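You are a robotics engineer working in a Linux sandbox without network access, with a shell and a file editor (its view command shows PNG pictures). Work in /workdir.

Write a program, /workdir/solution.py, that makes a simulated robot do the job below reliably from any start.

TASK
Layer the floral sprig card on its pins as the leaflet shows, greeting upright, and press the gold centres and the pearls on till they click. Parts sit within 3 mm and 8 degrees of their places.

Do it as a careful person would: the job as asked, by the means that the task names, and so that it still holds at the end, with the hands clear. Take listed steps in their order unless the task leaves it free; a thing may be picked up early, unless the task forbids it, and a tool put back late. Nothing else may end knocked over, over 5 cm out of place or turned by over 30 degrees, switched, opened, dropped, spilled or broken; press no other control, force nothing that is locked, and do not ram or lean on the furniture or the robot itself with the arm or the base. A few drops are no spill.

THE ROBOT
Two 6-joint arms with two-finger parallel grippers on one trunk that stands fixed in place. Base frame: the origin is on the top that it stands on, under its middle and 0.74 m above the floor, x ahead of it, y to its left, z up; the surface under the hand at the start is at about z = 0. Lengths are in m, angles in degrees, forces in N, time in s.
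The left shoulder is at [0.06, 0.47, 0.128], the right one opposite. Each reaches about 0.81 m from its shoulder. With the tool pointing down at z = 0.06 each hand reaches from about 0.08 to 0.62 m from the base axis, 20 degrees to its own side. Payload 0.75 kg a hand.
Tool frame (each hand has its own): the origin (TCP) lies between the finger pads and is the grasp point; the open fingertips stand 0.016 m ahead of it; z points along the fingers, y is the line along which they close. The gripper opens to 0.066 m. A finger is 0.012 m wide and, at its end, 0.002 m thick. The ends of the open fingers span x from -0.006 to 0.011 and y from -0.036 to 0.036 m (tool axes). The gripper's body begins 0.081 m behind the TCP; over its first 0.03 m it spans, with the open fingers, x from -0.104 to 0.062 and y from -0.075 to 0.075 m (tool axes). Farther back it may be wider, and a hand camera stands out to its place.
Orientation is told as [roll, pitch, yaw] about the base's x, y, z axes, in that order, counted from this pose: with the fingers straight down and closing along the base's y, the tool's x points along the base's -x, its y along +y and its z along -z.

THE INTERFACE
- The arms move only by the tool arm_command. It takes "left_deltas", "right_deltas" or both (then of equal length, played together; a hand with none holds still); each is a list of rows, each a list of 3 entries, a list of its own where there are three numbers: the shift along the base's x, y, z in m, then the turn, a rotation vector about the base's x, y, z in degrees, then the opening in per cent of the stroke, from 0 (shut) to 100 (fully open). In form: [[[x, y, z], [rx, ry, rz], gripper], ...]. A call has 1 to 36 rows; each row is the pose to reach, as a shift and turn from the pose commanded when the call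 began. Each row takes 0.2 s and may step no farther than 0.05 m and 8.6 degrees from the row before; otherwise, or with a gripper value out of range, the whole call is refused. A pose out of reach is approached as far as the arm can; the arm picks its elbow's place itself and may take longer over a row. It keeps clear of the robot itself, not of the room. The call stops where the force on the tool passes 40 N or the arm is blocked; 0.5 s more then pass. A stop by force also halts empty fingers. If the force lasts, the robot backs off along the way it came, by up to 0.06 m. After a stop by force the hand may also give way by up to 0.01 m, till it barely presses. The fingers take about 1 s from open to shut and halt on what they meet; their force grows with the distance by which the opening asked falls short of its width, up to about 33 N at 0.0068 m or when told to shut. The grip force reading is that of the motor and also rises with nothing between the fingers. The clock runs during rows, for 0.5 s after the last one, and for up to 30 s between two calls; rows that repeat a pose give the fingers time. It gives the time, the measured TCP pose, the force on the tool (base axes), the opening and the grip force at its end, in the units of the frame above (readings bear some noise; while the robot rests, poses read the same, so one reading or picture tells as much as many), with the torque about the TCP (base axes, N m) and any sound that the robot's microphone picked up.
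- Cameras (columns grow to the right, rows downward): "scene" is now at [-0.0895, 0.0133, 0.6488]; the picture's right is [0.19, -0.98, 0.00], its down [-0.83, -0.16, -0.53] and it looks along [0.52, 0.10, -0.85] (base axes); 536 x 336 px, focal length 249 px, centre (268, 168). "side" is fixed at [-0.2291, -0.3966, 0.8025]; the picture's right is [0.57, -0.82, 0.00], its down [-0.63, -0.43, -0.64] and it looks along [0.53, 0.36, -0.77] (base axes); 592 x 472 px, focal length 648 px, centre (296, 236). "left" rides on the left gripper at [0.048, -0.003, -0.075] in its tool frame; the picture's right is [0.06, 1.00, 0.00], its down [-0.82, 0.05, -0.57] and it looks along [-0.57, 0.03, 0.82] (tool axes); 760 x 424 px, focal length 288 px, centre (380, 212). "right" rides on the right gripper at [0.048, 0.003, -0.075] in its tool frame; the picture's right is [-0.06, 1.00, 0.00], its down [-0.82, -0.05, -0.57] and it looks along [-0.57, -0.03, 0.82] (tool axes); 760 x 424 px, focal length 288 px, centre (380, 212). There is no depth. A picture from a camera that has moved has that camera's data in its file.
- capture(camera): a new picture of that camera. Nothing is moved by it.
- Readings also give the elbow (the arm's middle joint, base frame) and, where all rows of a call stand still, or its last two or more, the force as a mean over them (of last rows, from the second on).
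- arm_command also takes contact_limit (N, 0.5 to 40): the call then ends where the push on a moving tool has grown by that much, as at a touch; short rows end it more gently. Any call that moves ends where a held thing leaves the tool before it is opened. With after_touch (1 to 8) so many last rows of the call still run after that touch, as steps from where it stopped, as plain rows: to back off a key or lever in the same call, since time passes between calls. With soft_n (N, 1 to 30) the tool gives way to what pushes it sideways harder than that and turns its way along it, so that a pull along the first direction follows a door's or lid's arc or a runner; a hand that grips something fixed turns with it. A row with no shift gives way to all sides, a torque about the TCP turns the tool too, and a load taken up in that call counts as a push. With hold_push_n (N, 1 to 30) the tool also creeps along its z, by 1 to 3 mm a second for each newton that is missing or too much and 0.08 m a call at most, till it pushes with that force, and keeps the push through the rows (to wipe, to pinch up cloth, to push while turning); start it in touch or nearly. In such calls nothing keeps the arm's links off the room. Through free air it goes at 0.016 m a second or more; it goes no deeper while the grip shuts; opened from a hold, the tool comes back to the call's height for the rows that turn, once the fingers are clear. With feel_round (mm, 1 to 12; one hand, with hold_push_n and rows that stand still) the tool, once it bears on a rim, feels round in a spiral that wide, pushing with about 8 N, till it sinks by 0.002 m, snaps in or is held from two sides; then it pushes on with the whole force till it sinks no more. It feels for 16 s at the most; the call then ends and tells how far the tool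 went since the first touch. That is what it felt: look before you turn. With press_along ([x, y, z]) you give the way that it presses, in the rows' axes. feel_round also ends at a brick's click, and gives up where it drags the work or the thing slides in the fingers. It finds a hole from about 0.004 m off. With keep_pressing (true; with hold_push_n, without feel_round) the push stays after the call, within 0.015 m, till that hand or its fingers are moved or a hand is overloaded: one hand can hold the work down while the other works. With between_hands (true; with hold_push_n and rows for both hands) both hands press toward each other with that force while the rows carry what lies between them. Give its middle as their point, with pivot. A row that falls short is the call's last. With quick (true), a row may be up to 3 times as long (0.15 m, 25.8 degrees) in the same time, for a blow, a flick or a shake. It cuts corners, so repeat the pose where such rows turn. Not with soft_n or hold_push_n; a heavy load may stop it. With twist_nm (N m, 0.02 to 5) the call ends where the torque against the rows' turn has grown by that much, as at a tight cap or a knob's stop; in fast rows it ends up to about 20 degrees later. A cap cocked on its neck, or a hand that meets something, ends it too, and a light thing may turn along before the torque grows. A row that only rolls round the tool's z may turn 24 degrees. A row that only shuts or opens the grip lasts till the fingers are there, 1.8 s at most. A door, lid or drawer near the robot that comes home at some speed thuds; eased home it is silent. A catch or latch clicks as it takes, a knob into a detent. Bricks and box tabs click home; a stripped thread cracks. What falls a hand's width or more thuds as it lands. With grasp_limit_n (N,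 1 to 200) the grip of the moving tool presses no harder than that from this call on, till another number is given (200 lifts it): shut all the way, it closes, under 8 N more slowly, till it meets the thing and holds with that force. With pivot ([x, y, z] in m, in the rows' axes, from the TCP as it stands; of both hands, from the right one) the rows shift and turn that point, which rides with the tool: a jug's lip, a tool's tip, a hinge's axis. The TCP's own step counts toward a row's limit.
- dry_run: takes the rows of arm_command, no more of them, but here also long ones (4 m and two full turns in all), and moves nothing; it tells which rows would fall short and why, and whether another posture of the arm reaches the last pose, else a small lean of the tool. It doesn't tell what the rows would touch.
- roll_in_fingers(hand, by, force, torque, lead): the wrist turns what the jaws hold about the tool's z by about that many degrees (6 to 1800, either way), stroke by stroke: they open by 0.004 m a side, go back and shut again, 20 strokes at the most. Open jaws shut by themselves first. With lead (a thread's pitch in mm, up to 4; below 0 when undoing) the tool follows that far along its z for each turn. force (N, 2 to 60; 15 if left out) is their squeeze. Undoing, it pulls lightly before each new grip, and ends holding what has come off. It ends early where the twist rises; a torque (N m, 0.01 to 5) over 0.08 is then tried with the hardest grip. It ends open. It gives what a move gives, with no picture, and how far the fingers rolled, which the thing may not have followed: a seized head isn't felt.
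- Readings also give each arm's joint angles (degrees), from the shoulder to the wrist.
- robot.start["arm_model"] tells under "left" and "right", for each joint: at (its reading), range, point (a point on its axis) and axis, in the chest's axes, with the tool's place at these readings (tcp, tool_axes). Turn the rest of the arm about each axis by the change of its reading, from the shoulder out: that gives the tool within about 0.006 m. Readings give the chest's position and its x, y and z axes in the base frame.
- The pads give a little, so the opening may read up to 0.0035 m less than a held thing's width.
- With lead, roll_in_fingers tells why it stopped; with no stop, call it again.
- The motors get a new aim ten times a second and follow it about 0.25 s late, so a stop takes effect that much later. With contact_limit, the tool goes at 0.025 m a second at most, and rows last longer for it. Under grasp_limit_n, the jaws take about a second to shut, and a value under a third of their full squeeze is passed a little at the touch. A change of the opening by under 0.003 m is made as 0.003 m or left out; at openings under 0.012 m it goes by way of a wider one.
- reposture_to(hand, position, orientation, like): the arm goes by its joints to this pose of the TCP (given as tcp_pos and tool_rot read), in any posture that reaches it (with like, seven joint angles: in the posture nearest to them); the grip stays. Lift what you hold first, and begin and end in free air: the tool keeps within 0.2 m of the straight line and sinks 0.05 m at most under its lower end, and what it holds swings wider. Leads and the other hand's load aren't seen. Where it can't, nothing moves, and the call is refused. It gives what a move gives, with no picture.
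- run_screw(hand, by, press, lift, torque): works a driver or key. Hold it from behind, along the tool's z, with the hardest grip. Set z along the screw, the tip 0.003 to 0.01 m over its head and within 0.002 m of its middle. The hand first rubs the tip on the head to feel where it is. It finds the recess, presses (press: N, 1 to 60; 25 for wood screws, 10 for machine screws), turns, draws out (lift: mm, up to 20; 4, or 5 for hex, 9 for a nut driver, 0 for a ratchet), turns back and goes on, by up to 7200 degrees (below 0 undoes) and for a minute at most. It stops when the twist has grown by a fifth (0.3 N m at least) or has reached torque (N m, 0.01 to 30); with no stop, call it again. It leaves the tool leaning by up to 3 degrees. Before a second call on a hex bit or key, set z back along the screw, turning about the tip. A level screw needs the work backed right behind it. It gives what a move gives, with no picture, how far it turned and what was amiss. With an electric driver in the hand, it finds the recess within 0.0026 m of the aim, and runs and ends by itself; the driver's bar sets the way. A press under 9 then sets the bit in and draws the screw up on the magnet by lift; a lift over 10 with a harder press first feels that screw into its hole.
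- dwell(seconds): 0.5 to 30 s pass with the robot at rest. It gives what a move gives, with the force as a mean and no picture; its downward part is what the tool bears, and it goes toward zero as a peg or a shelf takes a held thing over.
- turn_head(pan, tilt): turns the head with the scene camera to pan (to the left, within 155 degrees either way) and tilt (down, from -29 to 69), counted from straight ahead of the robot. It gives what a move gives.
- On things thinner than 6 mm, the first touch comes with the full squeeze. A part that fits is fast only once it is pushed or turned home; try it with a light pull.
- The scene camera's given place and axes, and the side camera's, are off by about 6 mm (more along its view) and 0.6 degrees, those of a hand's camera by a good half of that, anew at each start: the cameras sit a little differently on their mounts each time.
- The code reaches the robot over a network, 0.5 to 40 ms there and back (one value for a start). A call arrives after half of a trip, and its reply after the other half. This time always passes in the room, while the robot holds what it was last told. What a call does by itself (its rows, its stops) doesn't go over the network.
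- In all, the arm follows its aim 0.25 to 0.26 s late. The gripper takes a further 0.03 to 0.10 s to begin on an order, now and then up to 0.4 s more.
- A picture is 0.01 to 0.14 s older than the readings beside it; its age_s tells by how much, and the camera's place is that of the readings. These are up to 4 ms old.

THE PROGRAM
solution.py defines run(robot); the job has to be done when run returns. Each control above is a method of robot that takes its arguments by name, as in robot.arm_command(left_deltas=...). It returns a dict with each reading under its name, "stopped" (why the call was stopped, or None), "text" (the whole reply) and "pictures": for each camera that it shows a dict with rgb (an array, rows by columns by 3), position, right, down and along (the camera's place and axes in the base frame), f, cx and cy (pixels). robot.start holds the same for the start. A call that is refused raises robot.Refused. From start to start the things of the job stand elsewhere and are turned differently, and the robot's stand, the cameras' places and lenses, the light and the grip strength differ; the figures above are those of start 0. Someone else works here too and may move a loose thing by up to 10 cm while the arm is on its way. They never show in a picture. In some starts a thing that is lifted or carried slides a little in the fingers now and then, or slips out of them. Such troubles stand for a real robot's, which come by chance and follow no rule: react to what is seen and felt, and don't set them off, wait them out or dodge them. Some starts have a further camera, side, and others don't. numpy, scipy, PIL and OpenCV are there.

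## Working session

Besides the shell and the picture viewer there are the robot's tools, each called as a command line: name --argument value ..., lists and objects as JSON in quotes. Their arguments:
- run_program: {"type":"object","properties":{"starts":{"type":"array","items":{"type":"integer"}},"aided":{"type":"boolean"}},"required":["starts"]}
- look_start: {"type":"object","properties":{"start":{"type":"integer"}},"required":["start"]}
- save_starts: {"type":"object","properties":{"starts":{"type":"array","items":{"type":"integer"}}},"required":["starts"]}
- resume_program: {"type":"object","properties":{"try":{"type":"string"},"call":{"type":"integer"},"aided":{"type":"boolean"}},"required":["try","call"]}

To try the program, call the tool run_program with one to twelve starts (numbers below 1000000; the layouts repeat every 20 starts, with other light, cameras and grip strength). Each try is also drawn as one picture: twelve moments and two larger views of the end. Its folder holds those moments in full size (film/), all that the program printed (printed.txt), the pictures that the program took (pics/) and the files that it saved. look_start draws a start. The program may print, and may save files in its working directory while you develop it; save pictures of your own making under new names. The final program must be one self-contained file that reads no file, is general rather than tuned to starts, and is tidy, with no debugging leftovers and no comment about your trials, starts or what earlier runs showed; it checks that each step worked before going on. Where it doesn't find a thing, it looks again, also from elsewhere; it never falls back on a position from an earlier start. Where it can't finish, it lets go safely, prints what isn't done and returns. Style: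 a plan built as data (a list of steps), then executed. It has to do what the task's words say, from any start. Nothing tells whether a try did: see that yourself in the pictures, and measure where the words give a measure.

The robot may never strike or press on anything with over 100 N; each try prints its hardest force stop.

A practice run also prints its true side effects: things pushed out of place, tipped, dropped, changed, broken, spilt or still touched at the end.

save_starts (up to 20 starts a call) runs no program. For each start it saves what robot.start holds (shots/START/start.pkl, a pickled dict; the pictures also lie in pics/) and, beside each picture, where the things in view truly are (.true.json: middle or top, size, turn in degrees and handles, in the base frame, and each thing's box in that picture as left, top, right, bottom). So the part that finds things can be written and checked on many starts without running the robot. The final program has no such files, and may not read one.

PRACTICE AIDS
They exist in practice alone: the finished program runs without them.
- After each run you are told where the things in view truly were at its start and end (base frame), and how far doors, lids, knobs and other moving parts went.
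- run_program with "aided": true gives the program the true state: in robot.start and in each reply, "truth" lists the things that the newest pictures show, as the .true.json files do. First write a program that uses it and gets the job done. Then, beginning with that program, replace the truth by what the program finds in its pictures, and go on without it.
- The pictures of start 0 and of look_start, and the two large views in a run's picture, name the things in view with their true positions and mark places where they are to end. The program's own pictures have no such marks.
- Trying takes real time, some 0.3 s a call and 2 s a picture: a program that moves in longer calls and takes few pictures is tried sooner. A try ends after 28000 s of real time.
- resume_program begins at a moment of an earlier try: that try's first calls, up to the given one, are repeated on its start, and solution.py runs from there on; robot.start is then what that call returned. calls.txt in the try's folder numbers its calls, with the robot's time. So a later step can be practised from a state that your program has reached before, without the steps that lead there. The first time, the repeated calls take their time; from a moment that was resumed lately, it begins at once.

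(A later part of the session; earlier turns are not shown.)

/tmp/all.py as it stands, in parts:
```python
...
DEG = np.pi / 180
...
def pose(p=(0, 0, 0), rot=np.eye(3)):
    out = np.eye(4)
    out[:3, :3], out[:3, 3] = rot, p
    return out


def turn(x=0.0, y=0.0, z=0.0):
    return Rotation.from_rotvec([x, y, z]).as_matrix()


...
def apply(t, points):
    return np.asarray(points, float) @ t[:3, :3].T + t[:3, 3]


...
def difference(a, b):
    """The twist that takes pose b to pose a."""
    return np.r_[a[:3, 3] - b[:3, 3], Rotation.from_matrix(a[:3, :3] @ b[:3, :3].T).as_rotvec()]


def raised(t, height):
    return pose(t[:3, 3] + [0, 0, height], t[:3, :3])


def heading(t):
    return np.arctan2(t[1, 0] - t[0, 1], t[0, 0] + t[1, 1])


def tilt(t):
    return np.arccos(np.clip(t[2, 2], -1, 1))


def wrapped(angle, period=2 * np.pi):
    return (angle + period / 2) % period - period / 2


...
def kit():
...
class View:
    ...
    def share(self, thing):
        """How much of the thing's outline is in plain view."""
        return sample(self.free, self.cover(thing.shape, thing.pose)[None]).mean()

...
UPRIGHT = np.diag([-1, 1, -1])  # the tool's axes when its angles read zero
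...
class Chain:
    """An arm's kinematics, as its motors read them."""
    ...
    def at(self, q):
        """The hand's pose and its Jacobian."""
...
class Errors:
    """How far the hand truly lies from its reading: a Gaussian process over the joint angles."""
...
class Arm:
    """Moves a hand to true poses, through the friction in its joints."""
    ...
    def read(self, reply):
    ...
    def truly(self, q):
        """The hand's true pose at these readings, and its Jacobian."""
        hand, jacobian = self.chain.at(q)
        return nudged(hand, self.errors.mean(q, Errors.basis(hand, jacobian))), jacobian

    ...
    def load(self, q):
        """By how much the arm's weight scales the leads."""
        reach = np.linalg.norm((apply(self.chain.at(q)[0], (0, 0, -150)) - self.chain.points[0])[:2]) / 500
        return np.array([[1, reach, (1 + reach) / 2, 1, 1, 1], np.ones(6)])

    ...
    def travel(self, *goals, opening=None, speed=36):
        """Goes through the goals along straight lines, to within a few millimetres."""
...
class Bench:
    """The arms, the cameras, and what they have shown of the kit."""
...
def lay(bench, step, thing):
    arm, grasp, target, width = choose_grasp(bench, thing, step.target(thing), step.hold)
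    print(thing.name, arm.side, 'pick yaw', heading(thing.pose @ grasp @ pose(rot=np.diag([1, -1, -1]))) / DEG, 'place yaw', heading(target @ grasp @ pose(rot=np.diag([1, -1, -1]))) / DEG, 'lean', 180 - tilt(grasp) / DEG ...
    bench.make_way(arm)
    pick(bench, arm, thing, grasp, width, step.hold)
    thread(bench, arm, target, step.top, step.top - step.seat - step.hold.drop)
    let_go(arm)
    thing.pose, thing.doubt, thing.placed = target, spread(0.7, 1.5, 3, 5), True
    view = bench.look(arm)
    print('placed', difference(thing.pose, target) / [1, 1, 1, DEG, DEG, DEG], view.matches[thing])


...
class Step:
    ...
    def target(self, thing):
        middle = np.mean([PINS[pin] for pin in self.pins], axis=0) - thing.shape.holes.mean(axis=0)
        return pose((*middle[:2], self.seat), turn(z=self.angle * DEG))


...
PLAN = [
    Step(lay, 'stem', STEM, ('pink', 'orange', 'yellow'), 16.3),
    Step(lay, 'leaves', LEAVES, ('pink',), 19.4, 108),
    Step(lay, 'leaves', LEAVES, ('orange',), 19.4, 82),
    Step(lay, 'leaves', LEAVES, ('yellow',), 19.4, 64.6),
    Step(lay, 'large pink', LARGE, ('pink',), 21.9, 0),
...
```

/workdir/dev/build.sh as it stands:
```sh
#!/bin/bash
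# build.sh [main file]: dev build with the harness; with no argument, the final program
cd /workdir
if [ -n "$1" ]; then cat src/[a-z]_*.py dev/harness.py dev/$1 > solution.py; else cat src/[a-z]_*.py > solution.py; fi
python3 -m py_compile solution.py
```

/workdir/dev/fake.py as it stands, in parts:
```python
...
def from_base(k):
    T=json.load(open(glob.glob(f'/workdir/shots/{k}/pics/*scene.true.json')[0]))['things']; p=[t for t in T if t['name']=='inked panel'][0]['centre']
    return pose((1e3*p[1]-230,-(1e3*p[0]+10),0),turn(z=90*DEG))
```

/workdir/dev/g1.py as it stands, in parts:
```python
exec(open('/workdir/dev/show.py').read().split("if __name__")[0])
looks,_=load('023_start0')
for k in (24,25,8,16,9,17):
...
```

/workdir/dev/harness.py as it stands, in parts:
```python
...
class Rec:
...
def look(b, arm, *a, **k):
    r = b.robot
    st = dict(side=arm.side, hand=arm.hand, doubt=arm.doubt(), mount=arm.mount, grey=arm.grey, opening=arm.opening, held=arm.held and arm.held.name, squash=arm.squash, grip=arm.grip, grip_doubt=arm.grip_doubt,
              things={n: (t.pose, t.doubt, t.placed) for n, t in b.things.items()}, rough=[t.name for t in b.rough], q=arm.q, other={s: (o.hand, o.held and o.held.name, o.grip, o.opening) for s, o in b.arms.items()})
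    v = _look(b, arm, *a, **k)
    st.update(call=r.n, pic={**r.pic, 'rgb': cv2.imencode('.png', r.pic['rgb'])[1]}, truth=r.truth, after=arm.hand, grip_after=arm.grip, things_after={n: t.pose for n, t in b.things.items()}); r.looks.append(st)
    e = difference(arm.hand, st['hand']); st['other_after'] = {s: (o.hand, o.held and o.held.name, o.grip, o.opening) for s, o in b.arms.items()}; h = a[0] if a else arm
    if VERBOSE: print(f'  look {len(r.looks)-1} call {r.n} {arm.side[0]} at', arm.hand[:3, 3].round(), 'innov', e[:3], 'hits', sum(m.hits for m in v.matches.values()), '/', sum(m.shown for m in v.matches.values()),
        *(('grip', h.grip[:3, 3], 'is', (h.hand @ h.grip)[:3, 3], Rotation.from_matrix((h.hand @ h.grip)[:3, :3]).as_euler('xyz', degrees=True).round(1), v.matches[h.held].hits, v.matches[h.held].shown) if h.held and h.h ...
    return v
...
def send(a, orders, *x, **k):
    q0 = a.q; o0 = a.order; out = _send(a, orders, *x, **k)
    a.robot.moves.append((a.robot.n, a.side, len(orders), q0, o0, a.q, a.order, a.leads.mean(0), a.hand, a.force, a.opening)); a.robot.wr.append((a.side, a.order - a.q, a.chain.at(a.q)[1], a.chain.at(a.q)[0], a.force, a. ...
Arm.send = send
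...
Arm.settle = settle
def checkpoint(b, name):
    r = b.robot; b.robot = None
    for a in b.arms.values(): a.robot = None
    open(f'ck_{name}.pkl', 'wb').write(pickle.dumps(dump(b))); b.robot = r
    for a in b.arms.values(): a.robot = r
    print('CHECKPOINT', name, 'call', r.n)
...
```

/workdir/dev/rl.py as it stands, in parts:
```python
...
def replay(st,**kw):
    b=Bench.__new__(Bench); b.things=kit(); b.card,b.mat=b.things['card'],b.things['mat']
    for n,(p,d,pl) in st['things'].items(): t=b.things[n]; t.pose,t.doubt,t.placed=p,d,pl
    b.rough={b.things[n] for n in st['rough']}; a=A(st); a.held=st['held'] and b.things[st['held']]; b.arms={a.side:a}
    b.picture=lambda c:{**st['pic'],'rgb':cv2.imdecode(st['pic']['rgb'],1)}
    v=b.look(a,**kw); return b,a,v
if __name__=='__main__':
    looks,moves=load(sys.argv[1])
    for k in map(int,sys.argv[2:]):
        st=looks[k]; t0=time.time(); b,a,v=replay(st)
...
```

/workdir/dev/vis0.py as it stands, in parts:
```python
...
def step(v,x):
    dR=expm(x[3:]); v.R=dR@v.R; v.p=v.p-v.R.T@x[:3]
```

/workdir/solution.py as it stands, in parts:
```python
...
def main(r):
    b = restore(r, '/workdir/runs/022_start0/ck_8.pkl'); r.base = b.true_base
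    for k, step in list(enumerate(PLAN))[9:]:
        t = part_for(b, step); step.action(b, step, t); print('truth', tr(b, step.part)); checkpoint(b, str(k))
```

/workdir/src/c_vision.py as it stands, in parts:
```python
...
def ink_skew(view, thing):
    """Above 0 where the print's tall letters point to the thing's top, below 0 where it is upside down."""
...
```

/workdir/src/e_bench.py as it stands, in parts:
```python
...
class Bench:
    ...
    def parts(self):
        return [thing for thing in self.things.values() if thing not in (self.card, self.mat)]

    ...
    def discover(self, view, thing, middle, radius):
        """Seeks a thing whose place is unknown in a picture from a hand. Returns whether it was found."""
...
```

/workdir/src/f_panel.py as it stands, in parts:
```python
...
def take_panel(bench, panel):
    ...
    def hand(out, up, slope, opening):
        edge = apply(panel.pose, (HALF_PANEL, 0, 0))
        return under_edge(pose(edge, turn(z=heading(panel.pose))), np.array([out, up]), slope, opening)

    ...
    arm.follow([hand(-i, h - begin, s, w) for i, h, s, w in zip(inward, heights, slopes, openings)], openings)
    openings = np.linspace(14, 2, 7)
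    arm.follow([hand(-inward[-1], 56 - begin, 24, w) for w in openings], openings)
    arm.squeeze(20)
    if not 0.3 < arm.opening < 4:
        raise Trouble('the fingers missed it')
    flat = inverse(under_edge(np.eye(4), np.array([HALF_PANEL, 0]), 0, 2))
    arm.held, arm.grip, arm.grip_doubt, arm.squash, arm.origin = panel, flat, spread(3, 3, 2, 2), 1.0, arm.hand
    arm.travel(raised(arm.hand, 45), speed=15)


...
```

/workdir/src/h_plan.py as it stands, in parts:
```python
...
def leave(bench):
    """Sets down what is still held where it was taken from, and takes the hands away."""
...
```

```bash
cd /workdir; python3 - <<'E'
def sub(f,a,b):
    s=open(f).read(); assert s.count(a)==1,(f,a,s.count(a)); open(f,'w').write(s.replace(a,b))
sub('src/f_panel.py','''    arm.travel(raised(arm.hand, 45), speed=15)
''','''    panel.placed = False
    arm.travel(raised(arm.hand, 45), speed=15)
''')
s=open('dev/harness.py').read()
s=s[:s.index('def checkpoint')]
s=s.replace("things={n: (t.pose, t.doubt, t.placed) for n, t in b.things.items()}","things={n: (t.pose, t.doubt, t.placed, t.slack) for n, t in b.things.items()}")
s+='''STATE = dict(k=0, step=None, b=None)
def checkpoint(b):
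    r = b.robot; st = STATE['step']
    open(f'ck_{r.n}.pkl', 'wb').write(pickle.dumps(dict(dump(b), k=STATE['k'], thing=st and st.thing and st.thing.name, base=getattr(b, 'true_base', None))))
    print('CHECKPOINT', r.n, 'step', STATE['k'], 'clock', r.last.get('clock'))
def dump(b):
    return dict(bench={k: v for k, v in vars(b).items() if isinstance(v, (np.ndarray, int, float, str))}, things={n: {k: v for k, v in vars(t).items() if k != 'shape'} for n, t in b.things.items()}, rough=[t.name for t in b.rough],
        arms={s: {**{k: v for k, v in vars(a).items() if k not in ('robot', 'chain', 'errors', 'held')}, 'held': a.held and a.held.name, 'errors': vars(a.errors), 'chain': vars(a.chain)} for s, a in b.arms.items()})
def restore(r, path):
    d = pickle.load(open(path, 'rb')); b = Bench.__new__(Bench); vars(b).update(d['bench']); b.robot = r; b.things = kit(); b.card, b.mat = b.things['card'], b.things['mat']
    for n, t in d['things'].items():
        if n in b.things: vars(b.things[n]).update({k: v for k, v in t.items() if k not in ('name', 'colour', 'rest')})
    b.rough = {b.things[n] for n in d['rough']}; b.arms = {}
    for s, x in d['arms'].items():
        a = b.arms[s] = Arm.__new__(Arm); vars(a).update(x); a.robot = r; a.held = x['held'] and b.things[x['held']]
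        a.errors = Errors(); vars(a.errors).update(x['errors']); a.chain = Chain.__new__(Chain); vars(a.chain).update(x['chain'])
    return b, d
def tr(b, name):
    r = b.robot; out = []
    if getattr(b, 'true_base', None) is None: return out
    name = {'leaves': 'leaf', 'centre': 'gold'}.get(name, name)
    for t in r.truth or []:
        if name in t['name']: out.append((apply(b.true_base, 1e3 * np.array(t['centre'])).round(1).tolist(), round(t['yaw'] + 90, 1), t['tilt'], t['foot_top_z']))
    return out
_carry_out = carry_out
def carry_out(b, step):
    STATE.update(step=step, b=b); r = b.robot
    if getattr(b, 'true_base', None) is None and r.start.get('truth') and STATE['k'] == 0:
        p = [t for t in r.start['truth'] if t['name'] == 'inked panel'][0]['centre']; b.true_base = pose((1e3*p[1]-230, -(1e3*p[0]+10), 0), turn(z=90*DEG))
    if STATE['k'] == 0: print('map', {n: None if t.pose is None else t.pose[:2, 3].round().tolist() for n, t in b.things.items()}, 'rough', [t.name for t in b.rough])
    checkpoint(b); _carry_out(b, step); t = step.thing
    print('PLACED', t.name, (difference(t.pose, step.target(t))[:3]).round(1), round(wrapped(heading(t.pose) - step.angle * DEG, t.shape.period) / DEG, 1), 'truth', tr(b, step.part)); STATE['k'] += 1; STATE['step'] = None
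_regroup = regroup
def regroup(b):
    print('  TROUBLE truth', tr(b, STATE['step'].part)); checkpoint(b); _regroup(b); checkpoint(b)
_choose_grasp = choose_grasp
def choose_grasp(b, t, *x):
    out = _choose_grasp(b, t, *x); print(' grasp', t.name, out[0].side, 'at', t.pose[:3, 3].round(1), 'yaw', round(heading(t.pose @ out[1] @ pose(rot=UPRIGHT * -1 * np.diag([1, 1, -1]))) / DEG), 'lean', round(180 - tilt(out[1]) / DEG), 'width', round(out[2], 1)); return out
_squeeze = Arm.squeeze
def squeeze(a, *x): _squeeze(a, *x); print('  squeezed', x, 'opening', round(a.opening, 1), 'pinch', a.pinch)
Arm.squeeze = squeeze
_push = Arm.push
def push(a, start, force):
    try: _push(a, start, force)
    finally: print('  push', force, (a.hand @ a.grip)[:3, 3], (difference(a.hand, a.truly(start)[0])[3:] / DEG).round(1), a.force, a.clicked)
Arm.push = push
_examine = Bench.examine
def examine(b, v, t, radius):
    p = t.pose; ok = _examine(b, v, t, radius)
    print('   examine', t.name, ok, v.matches[t].hits, v.matches[t].shown, 'moved', (t.pose - p)[:3, 3].round(1), 'to', t.pose[:3, 3].round(1), Rotation.from_matrix(t.pose[:3, :3]).as_euler('xyz', degrees=True).round(1)); return ok
Bench.examine = examine
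real_run = run
def resume(r, run_name, call):
    b, d = restore(r, f'/workdir/runs/{run_name}/ck_{call}.pkl'); r.n = call; r.last = r.start; STATE['k'] = d['k']
    steps = [replace(s) for s in PLAN[d['k']:]]; steps[0].thing = d['thing'] and b.things[d['thing']]; STATE['step'] = steps[0]
    return b, steps
def go_on(b, steps):
    try:
        for s in steps: carry_out(b, s)
    finally: leave(b)
def run(robot):
    r = Rec(robot); t0 = time.time()
    try: main(r)
    except Exception:
        import traceback; print(traceback.format_exc()[-1500:])
    finally:
        pickle.dump((r.looks, r.moves), open('data.pkl', 'wb')); print('calls', r.n, 'pics', r.npic, 'real', round(time.time() - t0), 'cpu', round(time.process_time()))
'''
s=s.replace('''a.robot.wr.append((a.side, a.order - a.q, a.chain.at(a.q)[1], a.chain.at(a.q)[0], a.force, a.from_base[:3, :3] @ out[a.side + '_wrist_torque'])); ''','')
s=s.replace("pose(rot=UPRIGHT * -1 * np.diag([1, 1, -1]))","pose(rot=np.diag([1, -1, -1]))")
open('dev/harness.py','w').write(s)
open('dev/all.py','w').write("def main(r): real_run(r)\n")
sub('dev/rl.py',"for n,(p,d,pl) in st['things'].items(): t=b.things[n]; t.pose,t.doubt,t.placed=p,d,pl","for n,(p,d,pl,*sl) in st['things'].items(): t=b.things[n]; t.pose,t.doubt,t.placed=p,d,pl; t.slack=sl[0] if sl else (0,0)")
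E
dev/build.sh all.py; python3 dev/rl.py 023_start0 2 8 16 24 | cut -c1-400; python3 -m pyflakes solution.py 2>&1 | head
cat > dev/g3.py <<'E'
exec(open('/workdir/dev/rl.py').read().split("if __name__=='__main__':\n    looks,moves=load(sys.argv[1])\n    for k in map")[0])
looks,_=load('023_start0')
for k in (24,8,16,9):
    b,a,v=replay(looks[k]); t=b.things['banner']; print(k,ink_skew(v,t), v.share(t), ink_skew(v,replace(t,pose=t.pose@pose(rot=turn(z=np.pi)))))
    for t in b.parts():
        if isinstance(t.shape,Round) and not t.placed: t.pose=None
    for t in b.parts():
        if t.pose is None: t0=time.time(); print(t.name,b.discover(v,t,a.hand[:3,3],(220,62)), t.pose is not None and t.pose[:3,3],round(time.time()-t0,2))
E
python3 dev/g3.py
```

```text
2 d [-0. -0.  0.] 0.12 s small yellow [ 0.58 -0.59  4.8 ] was [ 0.58 -0.59  4.8 ] [ 0.88  1.12 -1.98] {'small yellow': (63, 69), 'card': (24, 24), 'mat': (9, 9), 'panel': (3, 27), 'banner': (54, 70), 'large yellow': (35, 36), 'leaves 1': (36, 43), 'stem': (27, 30), 'centre 1': (56, 59), 'pearl 2': (56, 74)}
8 d [-0.  0. -0.] 0.38 s {'card': (48, 78), 'mat': (10, 51), 'panel': (73, 145), 'banner': (64, 84), 'large pink': (67, 102), 'large orange': (38, 69), 'large yellow': (34, 52), 'small pink': (30, 65), 'small orange': (33, 65), 'small yellow': (32, 65), 'leaves 1': (25, 49), 'leaves 2': (29, 54), 'leaves 3': (33, 61), 'stem': (64, 85), 'centre 1': (72, 74), 'centre 2': (74, 82), 'pearl 2': (24, 74
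16 d [-0. -0.  0.] 0.27 s {'card': (18, 26), 'mat': (48, 49), 'panel': (6, 28), 'banner': (123, 142), 'large pink': (94, 110), 'large orange': (42, 46), 'small pink': (41, 59), 'small orange': (36, 40), 'leaves 2': (32, 35), 'leaves 3': (36, 38), 'stem': (19, 26), 'centre 1': (50, 78), 'centre 2': (58, 74), 'pearl 1': (64, 76)}
24 d [-0.   -0.02 -0.  ] 0.07 s {'mat': (81, 84), 'banner': (142, 176), 'pearl 1': (63, 70)}
python3.13: No module named pyflakes
24 0.5589759134893756 1.0 -0.5593735399243138
centre 3 False False 0.01
pearl 1 True [-134.41  172.77    9.  ] 0.03
pearl 2 False False 0.02
8 0.6698090194058862 0.48130658 -0.694178596869479
centre 1 True [ 86.84 147.38   9.  ] 0.02
centre 2 True [103.78 179.59   9.  ] 0.02
centre 3 False False 0.01
pearl 1 False False 0.02
pearl 2 False False 0.02
16 0.552283899120814 0.8041548 -0.5534865502797061
centre 2 True [ -0.51 102.56   9.  ] 0.02
centre 3 False False 0.01
pearl 1 False False 0.02
pearl 2 False False 0.03
9 0 0.26180753 0
centre 1 True [ 87.11 147.25   9.  ] 0.02
centre 2 True [104.36 179.74   9.  ] 0.02
centre 3 False False 0.01
pearl 1 False False 0.02
pearl 2 False False 0.02
```

run_program --starts '[21,22,25,28]' --aided true

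```text
start 21: the program ran to its end; ended at 371 s after 305 calls; force stops 1, the hardest at 44 N; side effects: none; picture: runs/024_start21/film.png
truly, at the start (base frame, m): inked panel middle [0.198, 0.22, 0.024], turned -90.0 degrees; sprig stem middle [0.325, 0.223, 0.023], turned -90.0 degrees; leaf pair middle [0.343, -0.305, 0.022], turned -90.0 degrees; large pink blossom middle [0.255, -0.227, 0.026], turned -90.0 degrees; small pink blossom middle [0.167, -0.156, 0.025], turned -90.0 degrees; leaf pair middle [0.255, -0.305, 0.022], turned -90.0 degrees; large orange blossom middle [0.167, -0.227, 0.026], turned -90.0 degrees; small orange blossom middle [0.343, -0.156, 0.025], turned -90.0 degrees; leaf pair middle [0.167, -0.305, 0.022], turned -90.0 degrees; large yellow blossom middle [0.343, -0.227, 0.026], turned -90.0 degrees; small yellow blossom middle [0.255, -0.156, 0.025], turned -90.0 degrees; greeting banner middle [0.366, -0.01, 0.025], turned -90.0 degrees; gold flower centre middle [0.385, 0.162, 0.016], turned 162.0 degrees; gold flower centre middle [0.31, 0.04, 0.016], turned -90.0 degrees; gold flower centre middle [0.31, -0.01, 0.016], turned -90.0 degrees; white pearl middle [0.31, -0.06, 0.015], turned -90.0 degrees
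truly, at the end (base frame, m): inked panel middle [0.208, -0.01, 0.015], turned -90.0 degrees; sprig stem middle [0.321, 0.224, 0.024], turned -95.0 degrees; leaf pair middle [0.343, -0.305, 0.022], turned -90.0 degrees; large pink blossom middle [0.255, -0.227, 0.026], turned -90.0 degrees; small pink blossom middle [0.167, -0.156, 0.025], turned -90.0 degrees; leaf pair middle [0.255, -0.305, 0.022], turned -90.0 degrees; large orange blossom middle [0.167, -0.227, 0.026], turned -90.0 degrees; small orange blossom middle [0.343, -0.156, 0.025], turned -90.0 degrees; leaf pair middle [0.167, -0.305, 0.022], turned -90.0 degrees; large yellow blossom middle [0.343, -0.227, 0.026], turned -90.0 degrees; small yellow blossom middle [0.255, -0.156, 0.025], turned -90.0 degrees; greeting banner middle [0.366, -0.01, 0.025], turned -90.0 degrees; gold flower centre middle [0.385, 0.162, 0.016], turned 162.0 degrees; gold flower centre middle [0.31, 0.04, 0.016], turned -90.0 degrees; gold flower centre middle [0.31, -0.01, 0.016], turned -90.0 degrees; white pearl middle [0.31, -0.06, 0.015], turned -90.0 degrees
0 ['stops so far: 1, the hardest at 44 N']
   call 281 ['stops so far: 1, the hardest at 44 N']
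   call 282 ['stops so far: 1, the hardest at 44 N']
  settle False xy [0.5 0.4 0.4 0.3 0.4] z [-2.  -1.9 -1.9 -1.9 -1.8] rot [-0.7  0.3  0.2] F [-12.  -4.   7.]
  look 60 call 283 l at [ 0. 23. 17.] innov [ 0.07 -0.09  0.11] hits 329 / 365 grip [ -0.82  -0.42 -18.27] is [ 2.02 20.26 34.72] [-0.3 -0.6 -0.9] 164 178
stem: it missed its pins
  TROUBLE truth [([2.0, 0.0, 37.0], -1.0, 1, [0.034, 0.04])]
CHECKPOINT 283 step 1 clock 343.4
   call 284 ['stops so far: 1, the hardest at 44 N']
   call 285 ['stops so far: 1, the hardest at 44 N']
   call 286 ['stops so far: 1, the hardest at 44 N']
   call 287 ['stops so far: 1, the hardest at 44 N']
   call 288 ['stops so far: 1, the hardest at 44 N']
   call 289 ['stops so far: 1, the hardest at 44 N']
   call 290 ['stops so far: 1, the hardest at 44 N']
   call 291 ['stops so far: 1, the hardest at 44 N']
   call 292 ['stops so far: 1, the hardest at 44 N']
  settle True xy [0.  0.7 1.  1.5 1.6 0.3 1.1 1.4 2.  1.1] z [27.2 24.9 20.5 18.2 14.9 11.5 10.1  7.8  4.6  0.5] rot [-0.4  0.9 -0.5] F [ 0. -0. -5.]
  look 61 call 293 l at [-1. 24. 43.] innov [-0.15 -0.02 -0.18] hits 350 / 402 grip [ -0.86  -0.44 -18.31] is [ 0.57 20.29 61.27] [ 0.1 -1.6 -0.4] 154 177
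CHECKPOINT 293 step 1 clock 352.0
Gave up: stem failed 8 times. Not done: stem, leaves (pink pin), leaves (orange pin), leaves (yellow pin), large pink (pink pin), large orange (orange pin), large yellow (yellow pin), small pink (pink pin), small orange (orange pin), small yellow (yellow pin), centre (pink pin), centre (orange pin), centre (yellow pin), banner, pearl (left pin), pearl (right pin).
   call 294 ['stops so far: 1, the hardest at 44 N']
   call 295 ['stops so far: 1, the hardest at 44 N']
   call 296 ['stops so far: 1, the hardest at 44 N']
   call 297 ['stops so far: 1, the hardest at 44 N']
   call 298 ['stops so far: 1, the hardest at 44 N']
   call 299 ['stops so far: 1, the hardest at 44 N']
   call 300 ['stops so far: 1, the hardest at 44 N']
  settle True xy [0.  2.7 2.7 2.5 2.4 1.7] z [ 6.  -1.4 -1.9 -2.1 -2.3 -1. ] rot [ 0.1  0.4 -0.3] F [-1. -0.  4.]
   call 301 ['stops so far: 1, the hardest at 44 N']
   call 302 ['stops so far: 1, the hardest at 44 N']
   call 303 ['stops so far: 1, the hardest at 44 N']
   call 304 ['stops so far: 1, the hardest at 44 N']
   call 305 ['stops so far: 1, the hardest at 44 N']
calls 305 pics 65 real 735 cpu 10

start 22: the program ran to its end; ended at 319 s after 279 calls; force stops 0; side effects: none; picture: runs/024_start22/film.png
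truly, at the start (base frame, m): inked panel middle [0.248, 0.27, 0.024], turned -90.0 degrees; sprig stem middle [0.375, 0.273, 0.023], turned -90.0 degrees; leaf pair middle [0.393, -0.255, 0.022], turned -90.0 degrees; large pink blossom middle [0.305, -0.177, 0.026], turned -90.0 degrees; small pink blossom middle [0.217, -0.106, 0.025], turned -90.0 degrees; leaf pair middle [0.305, -0.255, 0.022], turned -90.0 degrees; large orange blossom middle [0.217, -0.177, 0.026], turned -90.0 degrees; small orange blossom middle [0.393, -0.106, 0.025], turned -90.0 degrees; leaf pair middle [0.217, -0.255, 0.022], turned -90.0 degrees; large yellow blossom middle [0.393, -0.177, 0.026], turned -90.0 degrees; small yellow blossom middle [0.305, -0.106, 0.025], turned -90.0 degrees; greeting banner middle [0.416, 0.04, 0.025], turned -90.0 degrees; gold flower centre middle [0.428, 0.217, 0.016], turned 35.0 degrees; gold flower centre middle [0.428, 0.182, 0.016], turned -104.0 degrees; gold flower centre middle [0.36, 0.04, 0.016], turned -90.0 degrees; white pearl middle [0.435, -0.185, 0.015], turned 33.0 degrees
truly, at the end (base frame, m): inked panel middle [0.258, 0.04, 0.015], turned -90.0 degrees; sprig stem middle [0.375, 0.273, 0.023], turned -90.0 degrees; leaf pair middle [0.393, -0.255, 0.022], turned -90.0 degrees; large pink blossom middle [0.305, -0.177, 0.026], turned -90.0 degrees; small pink blossom middle [0.217, -0.106, 0.025], turned -90.0 degrees; leaf pair middle [0.305, -0.255, 0.022], turned -90.0 degrees; large orange blossom middle [0.217, -0.177, 0.026], turned -90.0 degrees; small orange blossom middle [0.393, -0.106, 0.025], turned -90.0 degrees; leaf pair middle [0.217, -0.255, 0.022], turned -90.0 degrees; large yellow blossom middle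 [0.393, -0.177, 0.026], turned -90.0 degrees; small yellow blossom middle [0.305, -0.106, 0.025], turned -90.0 degrees; greeting banner middle [0.416, 0.04, 0.025], turned -90.0 degrees; gold flower centre middle [0.428, 0.217, 0.016], turned 35.0 degrees; gold flower centre middle [0.428, 0.182, 0.016], turned -104.0 degrees; gold flower centre middle [0.36, 0.04, 0.016], turned -90.0 degrees; white pearl middle [0.435, -0.185, 0.015], turned 33.0 degrees
. 16.] innov [-0.01 -0.    0.15] hits 325 / 371 grip [ -0.33  -0.11 -18.19] is [ 2.18 20.81 34.49] [ 0.6  0.1 -0.3] 148 162
  settle False xy [0.3 0.3 0.3 0.5 0.6] z [-8.3 -8.2 -8.2 -8.3 -8.3] rot [-0.7 -0.3  0.7] F [-14.  -7.  18.]
  look 52 call 240 l at [ 1. 23. 16.] innov [-0.14  0.09  0.01] hits 317 / 367 grip [ -0.34  -0.17 -18.1 ] is [ 2.36 20.76 34.32] [-1.   0.5 -0.8] 147 162
stem: it missed its pins
  TROUBLE truth [([2.0, 1.0, 36.0], -1.0, 1, [0.034, 0.038])]
CHECKPOINT 240 step 1 clock 275.9
  settle True xy [0.  0.9 0.4 1.2 1.2 0.4 0.2 0.3 0.1] z [27.6 24.4 20.5 18.8 16.  11.5  8.7  5.8  2.4] rot [-0.5  1.3 -0.2] F [ 6.  2. -6.]
  look 53 call 249 l at [ 1. 23. 42.] innov [ 0.02 -0.09  0.15] hits 334 / 406 grip [ -0.37  -0.14 -18.02] is [ 1.9  20.5  59.56] [ 0.8 -1.1 -0.5] 146 163
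CHECKPOINT 249 step 1 clock 283.3
  look 54 call 251 l at [-1. 24. 17.] innov [ 0.13 -0.23 -0.06] hits 327 / 376 grip [ -0.35  -0.16 -18.08] is [ 1.4 22.1 34.5] [-0.5  0.8 -0. ] 147 162
  settle True xy [1.4 1.3 1.  0.7 0.3] z [ 3.5 -1.3 -0.5  0.5  0.8] rot [0.7 0.6 0.1] F [ 6.  2. -1.]
  look 55 call 256 l at [ 1. 23. 19.] innov [ 0.   -0.19 -0.12] hits 335 / 380 grip [ -0.36  -0.18 -18.08] is [ 2.26 21.23 37.07] [-1.  -0.8 -0.2] 146 162
  settle True xy [0.2] z [0.9] rot [1.1 0.5 0.2] F [ 6.  2. -1.]
  settle False xy [0.2 0.2 0.2 0.3 0.3] z [-1.7 -1.7 -1.6 -1.6 -1.6] rot [1.3 0.  0.6] F [-11.  -5.  17.]
  look 56 call 262 l at [ 1. 23. 16.] innov [-0.04  0.16  0.07] hits 322 / 370 grip [ -0.32  -0.18 -18.18] is [ 2.2  21.09 34.29] [-1.7  0.4 -0.6] 147 162
stem: it missed its pins
  TROUBLE truth [([2.0, 1.0, 37.0], -1.0, 0, [0.035, 0.038])]
CHECKPOINT 262 step 1 clock 296.4
  settle True xy [0.  0.4 0.2 0.7 0.4 0.4 0.4 0.6] z [27.7 24.9 21.6 17.6 13.   9.6  6.3  2. ] rot [-0.7  1.5 -0.1] F [12.  6. -5.]
  look 57 call 270 l at [ 1. 23. 42.] innov [-0.05  0.08  0.07] hits 327 / 407 grip [ -0.34  -0.15 -18.08] is [ 2.21 21.3  60.  ] [-0.1 -1.3 -0.5] 141 161
CHECKPOINT 270 step 1 clock 302.9
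Gave up: stem failed 8 times. Not done: stem, leaves (pink pin), leaves (orange pin), leaves (yellow pin), large pink (pink pin), large orange (orange pin), large yellow (yellow pin), small pink (pink pin), small orange (orange pin), small yellow (yellow pin), centre (pink pin), centre (orange pin), centre (yellow pin), banner, pearl (left pin), pearl (right pin).
  settle True xy [0.  1.3 0.4] z [6.  3.  0.8] rot [ 0.   0.4 -0.2] F [ 1.  2. -5.]
calls 279 pics 61 real 609 cpu 9

start 25: the program ran to its end; ended at 1008 s after 695 calls; force stops 0; side effects: none; picture: runs/024_start25/film.png
truly, at the start (base frame, m): inked panel middle [0.298, 0.22, 0.024], turned -90.0 degrees; sprig stem middle [0.425, 0.223, 0.023], turned -90.0 degrees; leaf pair middle [0.443, -0.305, 0.022], turned -90.0 degrees; large pink blossom middle [0.355, -0.227, 0.026], turned -90.0 degrees; small pink blossom middle [0.267, -0.156, 0.025], turned -90.0 degrees; leaf pair middle [0.355, -0.305, 0.022], turned -90.0 degrees; large orange blossom middle [0.267, -0.227, 0.026], turned -90.0 degrees; small orange blossom middle [0.443, -0.156, 0.025], turned -90.0 degrees; leaf pair middle [0.267, -0.305, 0.022], turned -90.0 degrees; large yellow blossom middle [0.443, -0.227, 0.026], turned -90.0 degrees; small yellow blossom middle [0.355, -0.156, 0.025], turned -90.0 degrees; greeting banner middle [0.466, -0.01, 0.025], turned -90.0 degrees; gold flower centre middle [0.476, 0.102, 0.016], turned 167.0 degrees; gold flower centre middle [0.41, 0.04, 0.016], turned -90.0 degrees; gold flower centre middle [0.41, -0.01, 0.016], turned -90.0 degrees; white pearl middle [0.471, -0.108, 0.015], turned 172.0 degrees
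truly, at the end (base frame, m): inked panel middle [0.343, 0.369, 0.012], turned 1.0 degrees; sprig stem middle [0.309, -0.014, 0.011], turned -90.0 degrees; leaf pair middle [0.314, 0.032, 0.013], turned -161.0 degrees; large pink blossom middle [0.315, 0.031, 0.019], turned -18.0 degrees; small pink blossom middle [0.314, 0.031, 0.022], turned -54.0 degrees; leaf pair middle [0.329, -0.013, 0.013], turned 172.0 degrees; large orange blossom middle [0.33, -0.016, 0.019], turned -71.0 degrees; small orange blossom middle [0.331, -0.014, 0.023], turned -37.0 degrees; leaf pair middle [0.317, -0.058, 0.013], turned 154.0 degrees; large yellow blossom middle [0.317, -0.06, 0.019], turned -55.0 degrees; small yellow blossom middle [0.316, -0.059, 0.022], turned -91.0 degrees; greeting banner middle [0.466, -0.01, 0.025], turned -90.0 degrees; gold flower centre middle [0.476, 0.102, 0.016], turned 167.0 degrees; gold flower centre middle [0.41, 0.04, 0.016], turned -90.0 degrees; gold flower centre middle [0.41, -0.01, 0.016], turned -90.0 degrees; white pearl middle [0.471, -0.108, 0.015], turned 172.0 degrees
45.   4. 129.] innov [-0.19  0.35 -0.05] hits 589 / 847
  look 162 call 633 r at [169.  44. 129.] innov [-0.16 -0.08 -0.05] hits 615 / 924
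  look 163 call 635 r at [168. -46. 130.] innov [ 0.11 -0.1   0.04] hits 362 / 541
  look 164 call 638 r at [168. 135. 129.] innov [0.07 0.12 0.08] hits 209 / 237
  look 165 call 643 l at [-170.   44.  130.] innov [-0.02  0.23 -0.01] hits 273 / 1158
  look 166 call 645 l at [-169.  -45.  130.] innov [ 0.08 -0.14 -0.09] hits 325 / 666
  look 167 call 648 l at [-170.  134.  130.] innov [-0.12  0.16 -0.  ] hits 283 / 392
small yellow (yellow pin): it was not found
  TROUBLE truth [([49.0, 8.0, 22.0], -1.0, 2, [0.018, 0.027])]
CHECKPOINT 648 step 10 clock 908.3
CHECKPOINT 648 step 10 clock 908.3
  look 168 call 653 r at [ 45.   5. 130.] innov [ 0.1   0.06 -0.07] hits 593 / 857
  look 169 call 655 r at [169.  45. 129.] innov [-0.39 -0.01 -0.11] hits 618 / 924
  look 170 call 657 r at [168. -47. 130.] innov [ 0.17  0.03 -0.04] hits 338 / 527
  look 171 call 660 r at [169. 134. 130.] innov [-0.14 -0.06  0.2 ] hits 242 / 264
  look 172 call 665 l at [-169.   43.  131.] innov [ 0.   -0.02 -0.21] hits 250 / 1089
  look 173 call 667 l at [-169.  -44.  130.] innov [ 0.14  0.03 -0.04] hits 333 / 681
  look 174 call 670 l at [-170.  135.  130.] innov [-0.13  0.05  0.14] hits 276 / 393
small yellow (yellow pin): it was not found
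  TROUBLE truth [([49.0, 8.0, 22.0], -1.0, 2, [0.018, 0.027])]
CHECKPOINT 670 step 10 clock 956.1
CHECKPOINT 670 step 10 clock 956.1
  look 175 call 675 r at [ 44.   5. 131.] innov [ 0.1   0.13 -0.06] hits 589 / 860
  look 176 call 677 r at [168.  44. 129.] innov [ 0.06 -0.21  0.04] hits 618 / 924
  look 177 call 679 r at [169. -45. 130.] innov [-0.13  0.05  0.03] hits 356 / 545
  look 178 call 682 r at [169. 133. 130.] innov [0.05 0.14 0.11] hits 248 / 262
  look 179 call 687 l at [-171.   43.  130.] innov [0.01 0.07 0.15] hits 265 / 1155
  look 180 call 689 l at [-170.  -44.  131.] innov [ 0.08 -0.2  -0.16] hits 335 / 681
  look 181 call 692 l at [-169.  133.  129.] innov [ 0.02 -0.02  0.04] hits 285 / 391
small yellow (yellow pin): it was not found
  TROUBLE truth [([49.0, 8.0, 22.0], -1.0, 2, [0.018, 0.027])]
CHECKPOINT 692 step 10 clock 1004.0
CHECKPOINT 692 step 10 clock 1004.0
Gave up: small yellow (yellow pin) failed 8 times. Not done: small yellow (yellow pin), centre (pink pin), centre (orange pin), centre (yellow pin), banner, pearl (left pin), pearl (right pin).
calls 695 pics 185 real 1232 cpu 39

start 28: the program ran to its end; ended at 571 s after 300 calls; force stops 0; side effects: none; picture: runs/024_start28/film.png
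truly, at the start (base frame, m): inked panel middle [0.148, 0.22, 0.024], turned -90.0 degrees; sprig stem middle [0.275, 0.223, 0.023], turned -90.0 degrees; leaf pair middle [0.293, -0.305, 0.022], turned -90.0 degrees; large pink blossom middle [0.205, -0.227, 0.026], turned -90.0 degrees; small pink blossom middle [0.117, -0.156, 0.025], turned -90.0 degrees; leaf pair middle [0.205, -0.305, 0.022], turned -90.0 degrees; large orange blossom middle [0.117, -0.227, 0.026], turned -90.0 degrees; small orange blossom middle [0.293, -0.156, 0.025], turned -90.0 degrees; leaf pair middle [0.117, -0.305, 0.022], turned -90.0 degrees; large yellow blossom middle [0.293, -0.227, 0.026], turned -90.0 degrees; small yellow blossom middle [0.205, -0.156, 0.025], turned -90.0 degrees; greeting banner middle [0.316, -0.01, 0.025], turned -90.0 degrees; gold flower centre middle [0.26, 0.09, 0.016], turned -90.0 degrees; gold flower centre middle [0.314, 0.077, 0.016], turned -137.0 degrees; gold flower centre middle [0.326, -0.098, 0.016], turned 10.0 degrees; white pearl middle [0.334, -0.05, 0.015], turned 33.0 degrees
truly, at the end (base frame, m): inked panel middle [0.339, 0.381, 0.011], turned -2.0 degrees; sprig stem middle [0.366, 0.429, 0.01], turned 24.0 degrees; leaf pair middle [0.293, -0.305, 0.022], turned -90.0 degrees; large pink blossom middle [0.205, -0.227, 0.026], turned -90.0 degrees; small pink blossom middle [0.117, -0.156, 0.025], turned -90.0 degrees; leaf pair middle [0.205, -0.305, 0.022], turned -90.0 degrees; large orange blossom middle [0.117, -0.227, 0.026], turned -90.0 degrees; small orange blossom middle [0.293, -0.156, 0.025], turned -90.0 degrees; leaf pair middle [0.117, -0.305, 0.022], turned -90.0 degrees; large yellow blossom middle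 [0.293, -0.227, 0.026], turned -90.0 degrees; small yellow blossom middle [0.205, -0.156, 0.025], turned -90.0 degrees; greeting banner middle [0.316, -0.01, 0.025], turned -90.0 degrees; gold flower centre middle [0.26, 0.09, 0.016], turned -90.0 degrees; gold flower centre middle [0.314, 0.077, 0.016], turned -137.0 degrees; gold flower centre middle [0.326, -0.098, 0.016], turned 10.0 degrees; white pearl middle [0.334, -0.05, 0.015], turned 33.0 degrees
] innov [ 0.   -0.07  0.25] hits 391 / 576
  look 46 call 208 l at [-170.   44.  131.] innov [-0.24 -0.05  0.03] hits 89 / 277
  look 47 call 214 r at [170. -46. 131.] innov [-0.12 -0.06 -0.11] hits 228 / 376
  look 48 call 220 l at [-169.  -45.  130.] innov [-0.02 -0.    0.02] hits 101 / 257
  look 49 call 225 r at [171. 133. 129.] innov [ 0.04  0.07 -0.08] hits 180 / 191
  look 50 call 229 l at [-170.  134.  130.] innov [ 0.01 -0.04  0.25] hits 151 / 165
stem: it was not found
  TROUBLE truth [([-439.0, 208.0, 10.0], 114.0, 175, [0.004, 0.016])]
CHECKPOINT 229 step 1 clock 389.5
CHECKPOINT 229 step 1 clock 389.5
  look 51 call 234 r at [  2.  19. 129.] innov [-0.09  0.17 -0.05] hits 164 / 406
  look 52 call 236 r at [171.  45. 130.] innov [ 0.16 -0.16 -0.03] hits 389 / 575
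  look 53 call 242 l at [-169.   44.  131.] innov [ 0.04 -0.09  0.02] hits 90 / 281
  look 54 call 248 r at [171. -47. 130.] innov [-0.13  0.17  0.21] hits 230 / 373
  look 55 call 254 l at [-170.  -46.  130.] innov [-0.02 -0.06  0.  ] hits 101 / 256
  look 56 call 259 r at [170. 132. 130.] innov [ 0.21 -0.09 -0.23] hits 184 / 193
  look 57 call 263 l at [-169.  134.  129.] innov [0.08 0.03 0.01] hits 146 / 164
stem: it was not found
  TROUBLE truth [([-439.0, 208.0, 10.0], 114.0, 175, [0.004, 0.016])]
CHECKPOINT 263 step 1 clock 477.7
CHECKPOINT 263 step 1 clock 477.7
  look 58 call 268 r at [  3.  20. 129.] innov [-0.12  0.06  0.14] hits 161 / 424
  look 59 call 270 r at [171.  44. 130.] innov [0.   0.17 0.11] hits 389 / 579
  look 60 call 276 l at [-169.   44.  131.] innov [-0.21 -0.19  0.02] hits 91 / 281
  look 61 call 282 r at [171. -46. 130.] innov [ 0.02 -0.34  0.  ] hits 230 / 374
  look 62 call 288 l at [-170.  -46.  131.] innov [-0.26 -0.15 -0.1 ] hits 100 / 254
  look 63 call 293 r at [172. 134. 129.] innov [ 0.22  0.29 -0.07] hits 183 / 192
  look 64 call 297 l at [-170.  136.  131.] innov [0.09 0.21 0.28] hits 144 / 167
stem: it was not found
  TROUBLE truth [([-439.0, 208.0, 10.0], 114.0, 175, [0.004, 0.016])]
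CHECKPOINT 297 step 1 clock 566.0
CHECKPOINT 297 step 1 clock 566.0
Gave up: stem failed 8 times. Not done: stem, leaves (pink pin), leaves (orange pin), leaves (yellow pin), large pink (pink pin), large orange (orange pin), large yellow (yellow pin), small pink (pink pin), small orange (orange pin), small yellow (yellow pin), centre (pink pin), centre (orange pin), centre (yellow pin), banner, pearl (left pin), pearl (right pin).
calls 300 pics 68 real 632 cpu 22
```

```bash
cd /workdir; for s in 21 22; do echo == $s; grep -v "stops so far: 1, the hardest at 44 N'\]$" runs/024_start$s/printed.txt | sed -n '/step 1 clock/,$p' | head -32 | cut -c1-230; done
```

```text
== 21
CHECKPOINT 74 step 1 clock 119.5
 grasp stem left at [-230.1  136.    21. ] yaw -180 lean 0 width 14.2
   examine centre 1 True 72 76 moved [-0.7  0.  -0. ] to [-172.1  177.     9. ] [ 0.  -0.  -2.9]
  look 19 call 78 l at [-230.  136.   55.] innov [-1.01  0.04 -0.25] hits 257 / 273
   examine stem True 165 185 moved [-0.1  1.  -0. ] to [-230.3  137.    21. ] [0.  0.  0.2]
  look 20 call 80 l at [-230.  137.   27.] innov [-0.27 -0.04  0.27] hits 212 / 223
  settle True xy [0.5 1.6 0.3] z [-7.1  0.2  0.5] rot [ 0.4 -0.3  0.4] F [-2. -1.  0.]
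  squeezed (7, 0) opening 14.0 pinch 6.4
  settle True xy [0.  0.2 0.1] z [8.  3.5 0.7] rot [-0.3  0.4  0.2] F [ 4.  5. -7.]
  look 21 call 87 l at [-232.  136.   46.] innov [-0.03 -0.03 -0.01] hits 222 / 230 grip [-0.19  0.04 -1.83] is [-231.76  135.64   48.2 ] [-0.3 -1.3  0.1] 188 195
   examine centre 2 True 50 76 moved [-3.9 -0.8 -0. ] to [ -3.  101.5   9. ] [ 0.  -0.  -5.7]
  look 22 call 89 l at [-2. 22. 40.] innov [-2.77  0.5  -0.88] hits 336 / 380 grip [-0.22  0.03 -1.73] is [-1.78 22.08 41.44] [-0.6  0.3 -0.4] 188 196
  settle True xy [4.3 1.3 1.1 0.1 0.8 0.3] z [-3.4  3.1 -0.8 -1.3  1.6 -0.6] rot [ 0.9  0.4 -0.1] F [ 8.  3. -5.]
   examine small yellow True 53 57 moved [-5.9 -0.1 -0. ] to [139.2  47.1  21. ] [ 0.   0.  -0.8]
  look 23 call 95 l at [ 2. 21. 37.] innov [-0.27  0.05 -0.18] hits 375 / 434 grip [-0.21  0.02 -1.7 ] is [ 2.32 20.91 38.35] [-1.  -0.7  0.1] 186 196
  settle True xy [0.3] z [-0.3] rot [ 1.1  0.4 -0.1] F [ 8.  3. -5.]
  settle True xy [0.9] z [-0.7] rot [ 1.2  0.2 -0.1] F [-9. -3.  2.]
  look 24 call 97 l at [ 1. 20. 32.] innov [ 0.09 -0.17  0.35] hits 371 / 427 grip [-0.17  0.02 -1.74] is [ 1.27 20.38 33.61] [-1.3 -0.1  0.1] 181 194
  settle False xy [1.  0.9 0.7 0.6 0.5] z [-7.5 -5.7 -3.4 -1.6 -1.2] rot [ 1.2 -0.1 -0.1] F [-1. -1.  6.]
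  look 25 call 102 l at [ 2. 21. 26.] innov [-0.01 -0.02 -0.02] hits 345 / 421 grip [-0.07 -0.19 -7.09] is [ 2.47 20.62 32.7 ] [-3.1 -0.5  0.3] 159 194
stem: it missed its pins
  TROUBLE truth [([2.0, 0.0, 36.0], 0.0, 0, [0.035, 0.038])]
CHECKPOINT 102 step 1 clock 155.5
  settle True xy [0.  0.2 0.7 1.2 1.8 0.9 1.1] z [18.4 17.2 14.  12.1 10.9  6.   1.3] rot [-0.4  1.4 -0. ] F [18.  6. -3.]
  look 26 call 109 l at [ 3. 21. 43.] innov [-0.12 -0.07 -0.04] hits 378 / 444 grip [ 0.07 -0.03 -8.06] is [ 2.84 21.39 50.76] [-1.3 -1.4  0.2] 180 196
CHECKPOINT 109 step 1 clock 161.3
  look 27 call 111 l at [ 0. 23. 35.] innov [-0.02  0.07  0.06] hits 378 / 439 grip [ 0.08  0.01 -8.16] is [ 0.46 22.64 43.19] [ 0.4 -0.  -0.2] 184 195
  settle True xy [2.5 0.7 0.6] z [-5.2  4.2 -0.8] rot [ 0.2 -0.  -0.1] F [18.  6. -3.]
  look 28 call 114 l at [ 3. 21. 31.] innov [-0.03 -0.01 -0.02] hits 374 / 430 grip [ 0.06  0.07 -8.22] is [ 3.01 21.24 38.82] [-0.1 -0.6  0.1] 188 198
  settle True xy [0.5] z [-0.8] rot [ 0.2  0.3 -0.1] F [18.  6. -3.]
  settle True xy [0.1 0.2] z [-1.2  0.4] rot [ 0.4 -0.  -0.1] F [-6. -3.  2.]
  look 29 call 117 l at [ 2. 21. 24.] innov [-0.1  -0.07 -0.07] hits 350 / 402 grip [-0.08 -0.08 -9.82] is [ 1.93 20.67 33.66] [-3.8  0.8  0.3] 170 182
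== 22
CHECKPOINT 70 step 1 clock 109.6
 grasp stem left at [-230.   137.1   21. ] yaw -180 lean 0 width 14.2
   examine centre 2 True 73 76 moved [-0.  -0.2 -0. ] to [-176.9  170.1    9. ] [ 0.  -0.  -2.9]
   examine centre 3 True 73 78 moved [ 0.6 -0.1 -0. ] to [-141.8  170.1    9. ] [ 0.  -0.  -2.9]
  look 19 call 74 l at [-232.  137.   52.] innov [-1.25  0.04  0.77] hits 501 / 537
   examine stem True 171 189 moved [-0. -0. -0.] to [-230.  137.   21.] [-0.  -0.   0.2]
  look 20 call 76 l at [-228.  137.   25.] innov [-0.08 -0.2  -0.16] hits 284 / 305
  settle True xy [1.7 1.  0.6] z [-5.9  0.7  0.7] rot [ 0.7 -0.5 -0. ] F [1. 1. 0.]
  squeezed (7, 0) opening 13.9 pinch 6.9
  settle True xy [0.  0.2 0.5] z [8.  4.9 2.3] rot [-0.2  0.2  0.1] F [ 2.  2. -7.]
  look 21 call 83 l at [-231.  135.   45.] innov [-0.04 -0.01  0.02] hits 210 / 222 grip [-0.41  0.09 -2.14] is [-230.46  135.21   47.49] [-0.2 -2.6 -0.7] 182 193
   examine centre 1 True 54 76 moved [-2.8 -0.9 -0. ] to [ -3.3 101.2   9. ] [ 0.  -0.  -8.6]
  look 22 call 85 l at [-1. 20. 40.] innov [-2.57 -0.08 -1.15] hits 337 / 381 grip [-0.39  0.06 -2.09] is [-0.77 20.23 42.02] [-0.4  0.3 -0.2] 183 193
  settle True xy [3.4 0.4 0.4] z [-4.   1.2  0.7] rot [ 0.4 -0.   0.2] F [ 8.  4. -5.]
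   examine small yellow True 56 60 moved [-5.7 -0.  -0. ] to [139.3  47.1  21. ] [ 0.   0.  -0.3]
  look 23 call 88 l at [ 2. 22. 35.] innov [-0.25  0.06  0.14] hits 379 / 437 grip [-0.4   0.07 -2.03] is [ 2.04 21.66 37.41] [-0.4 -0.4 -0.2] 185 193
  settle True xy [0.6 0.7 0.4] z [ 0.6 -0.6 -0.9] rot [0.9 0.  0.1] F [ 7.  3. -1.]
  look 24 call 91 l at [ 2. 21. 37.] innov [-0.02 -0.3  -0.05] hits 376 / 432 grip [-0.41  0.06 -2.  ] is [ 2.21 20.67 38.81] [-0.8 -0.4 -0.1] 183 193
  settle True xy [0.6 0.6] z [-0.8 -0.6] rot [0.7 0.1 0.1] F [ 1.  0. -3.]
  settle True xy [1.2] z [-0.9] rot [1.  0.  0.1] F [-9. -5.  3.]
  look 25 call 94 l at [ 1. 20. 32.] innov [0.04 0.1  0.14] hits 371 / 424 grip [-0.42  0.05 -2.11] is [ 1.5  20.03 33.65] [-1.4 -0.  -0.1] 184 194
  settle True xy [1.1 0.8 1.1 0.8 0.5] z [-7.5 -6.3 -5.  -2.1  0.8] rot [ 1.1 -0.6  0.5] F [-5. -3.  2.]
  look 26 call 99 l at [ 2. 21. 25.] innov [0.39 0.16 1.51] hits 345 / 401 grip [-0.15 -0.08 -8.85] is [ 2.54 20.58 33.6 ] [-1.6  0.1 -0.3] 168 180
stem: it missed its pins
  TROUBLE truth [([2.0, 0.0, 36.0], 0.0, 0, [0.035, 0.038])]
CHECKPOINT 99 step 1 clock 146.1
  settle True xy [0.  0.3 0.4 0.4 0.7 0.6 0.5] z [19.2 17.9 16.4 11.8  7.7  5.4  2.2] rot [-0.3  0.7  0.1] F [ 7.  3. -5.]
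  look 27 call 106 l at [ 1. 20. 40.] innov [-0.19 -0.32 -1.28] hits 344 / 409 grip [ -0.31  -0.07 -10.58] is [ 2.02 20.23 51.02] [-2.7 -0.7 -0.4] 156 175
CHECKPOINT 106 step 1 clock 151.7
  look 28 call 108 l at [-0. 21. 30.] innov [-0.47  0.24 -0.34] hits 342 / 407 grip [ -0.27  -0.07 -10.63] is [ 0.49 20.97 40.56] [0.3 0.1 0.2] 156 175
  settle True xy [2.  0.8 1.2 1.1 0.7 0.3] z [-2.6  1.8 -3.2  2.1 -1.5  0.3] rot [-0.1 -0.   0.2] F [-4. -2.  0.]
  look 29 call 114 l at [ 2. 22. 27.] innov [-0.01 -0.13 -0.22] hits 337 / 399 grip [ -0.27  -0.08 -10.66] is [ 2.79 21.09 37.53] [ 0.4 -0.3 -0.2] 154 175
```

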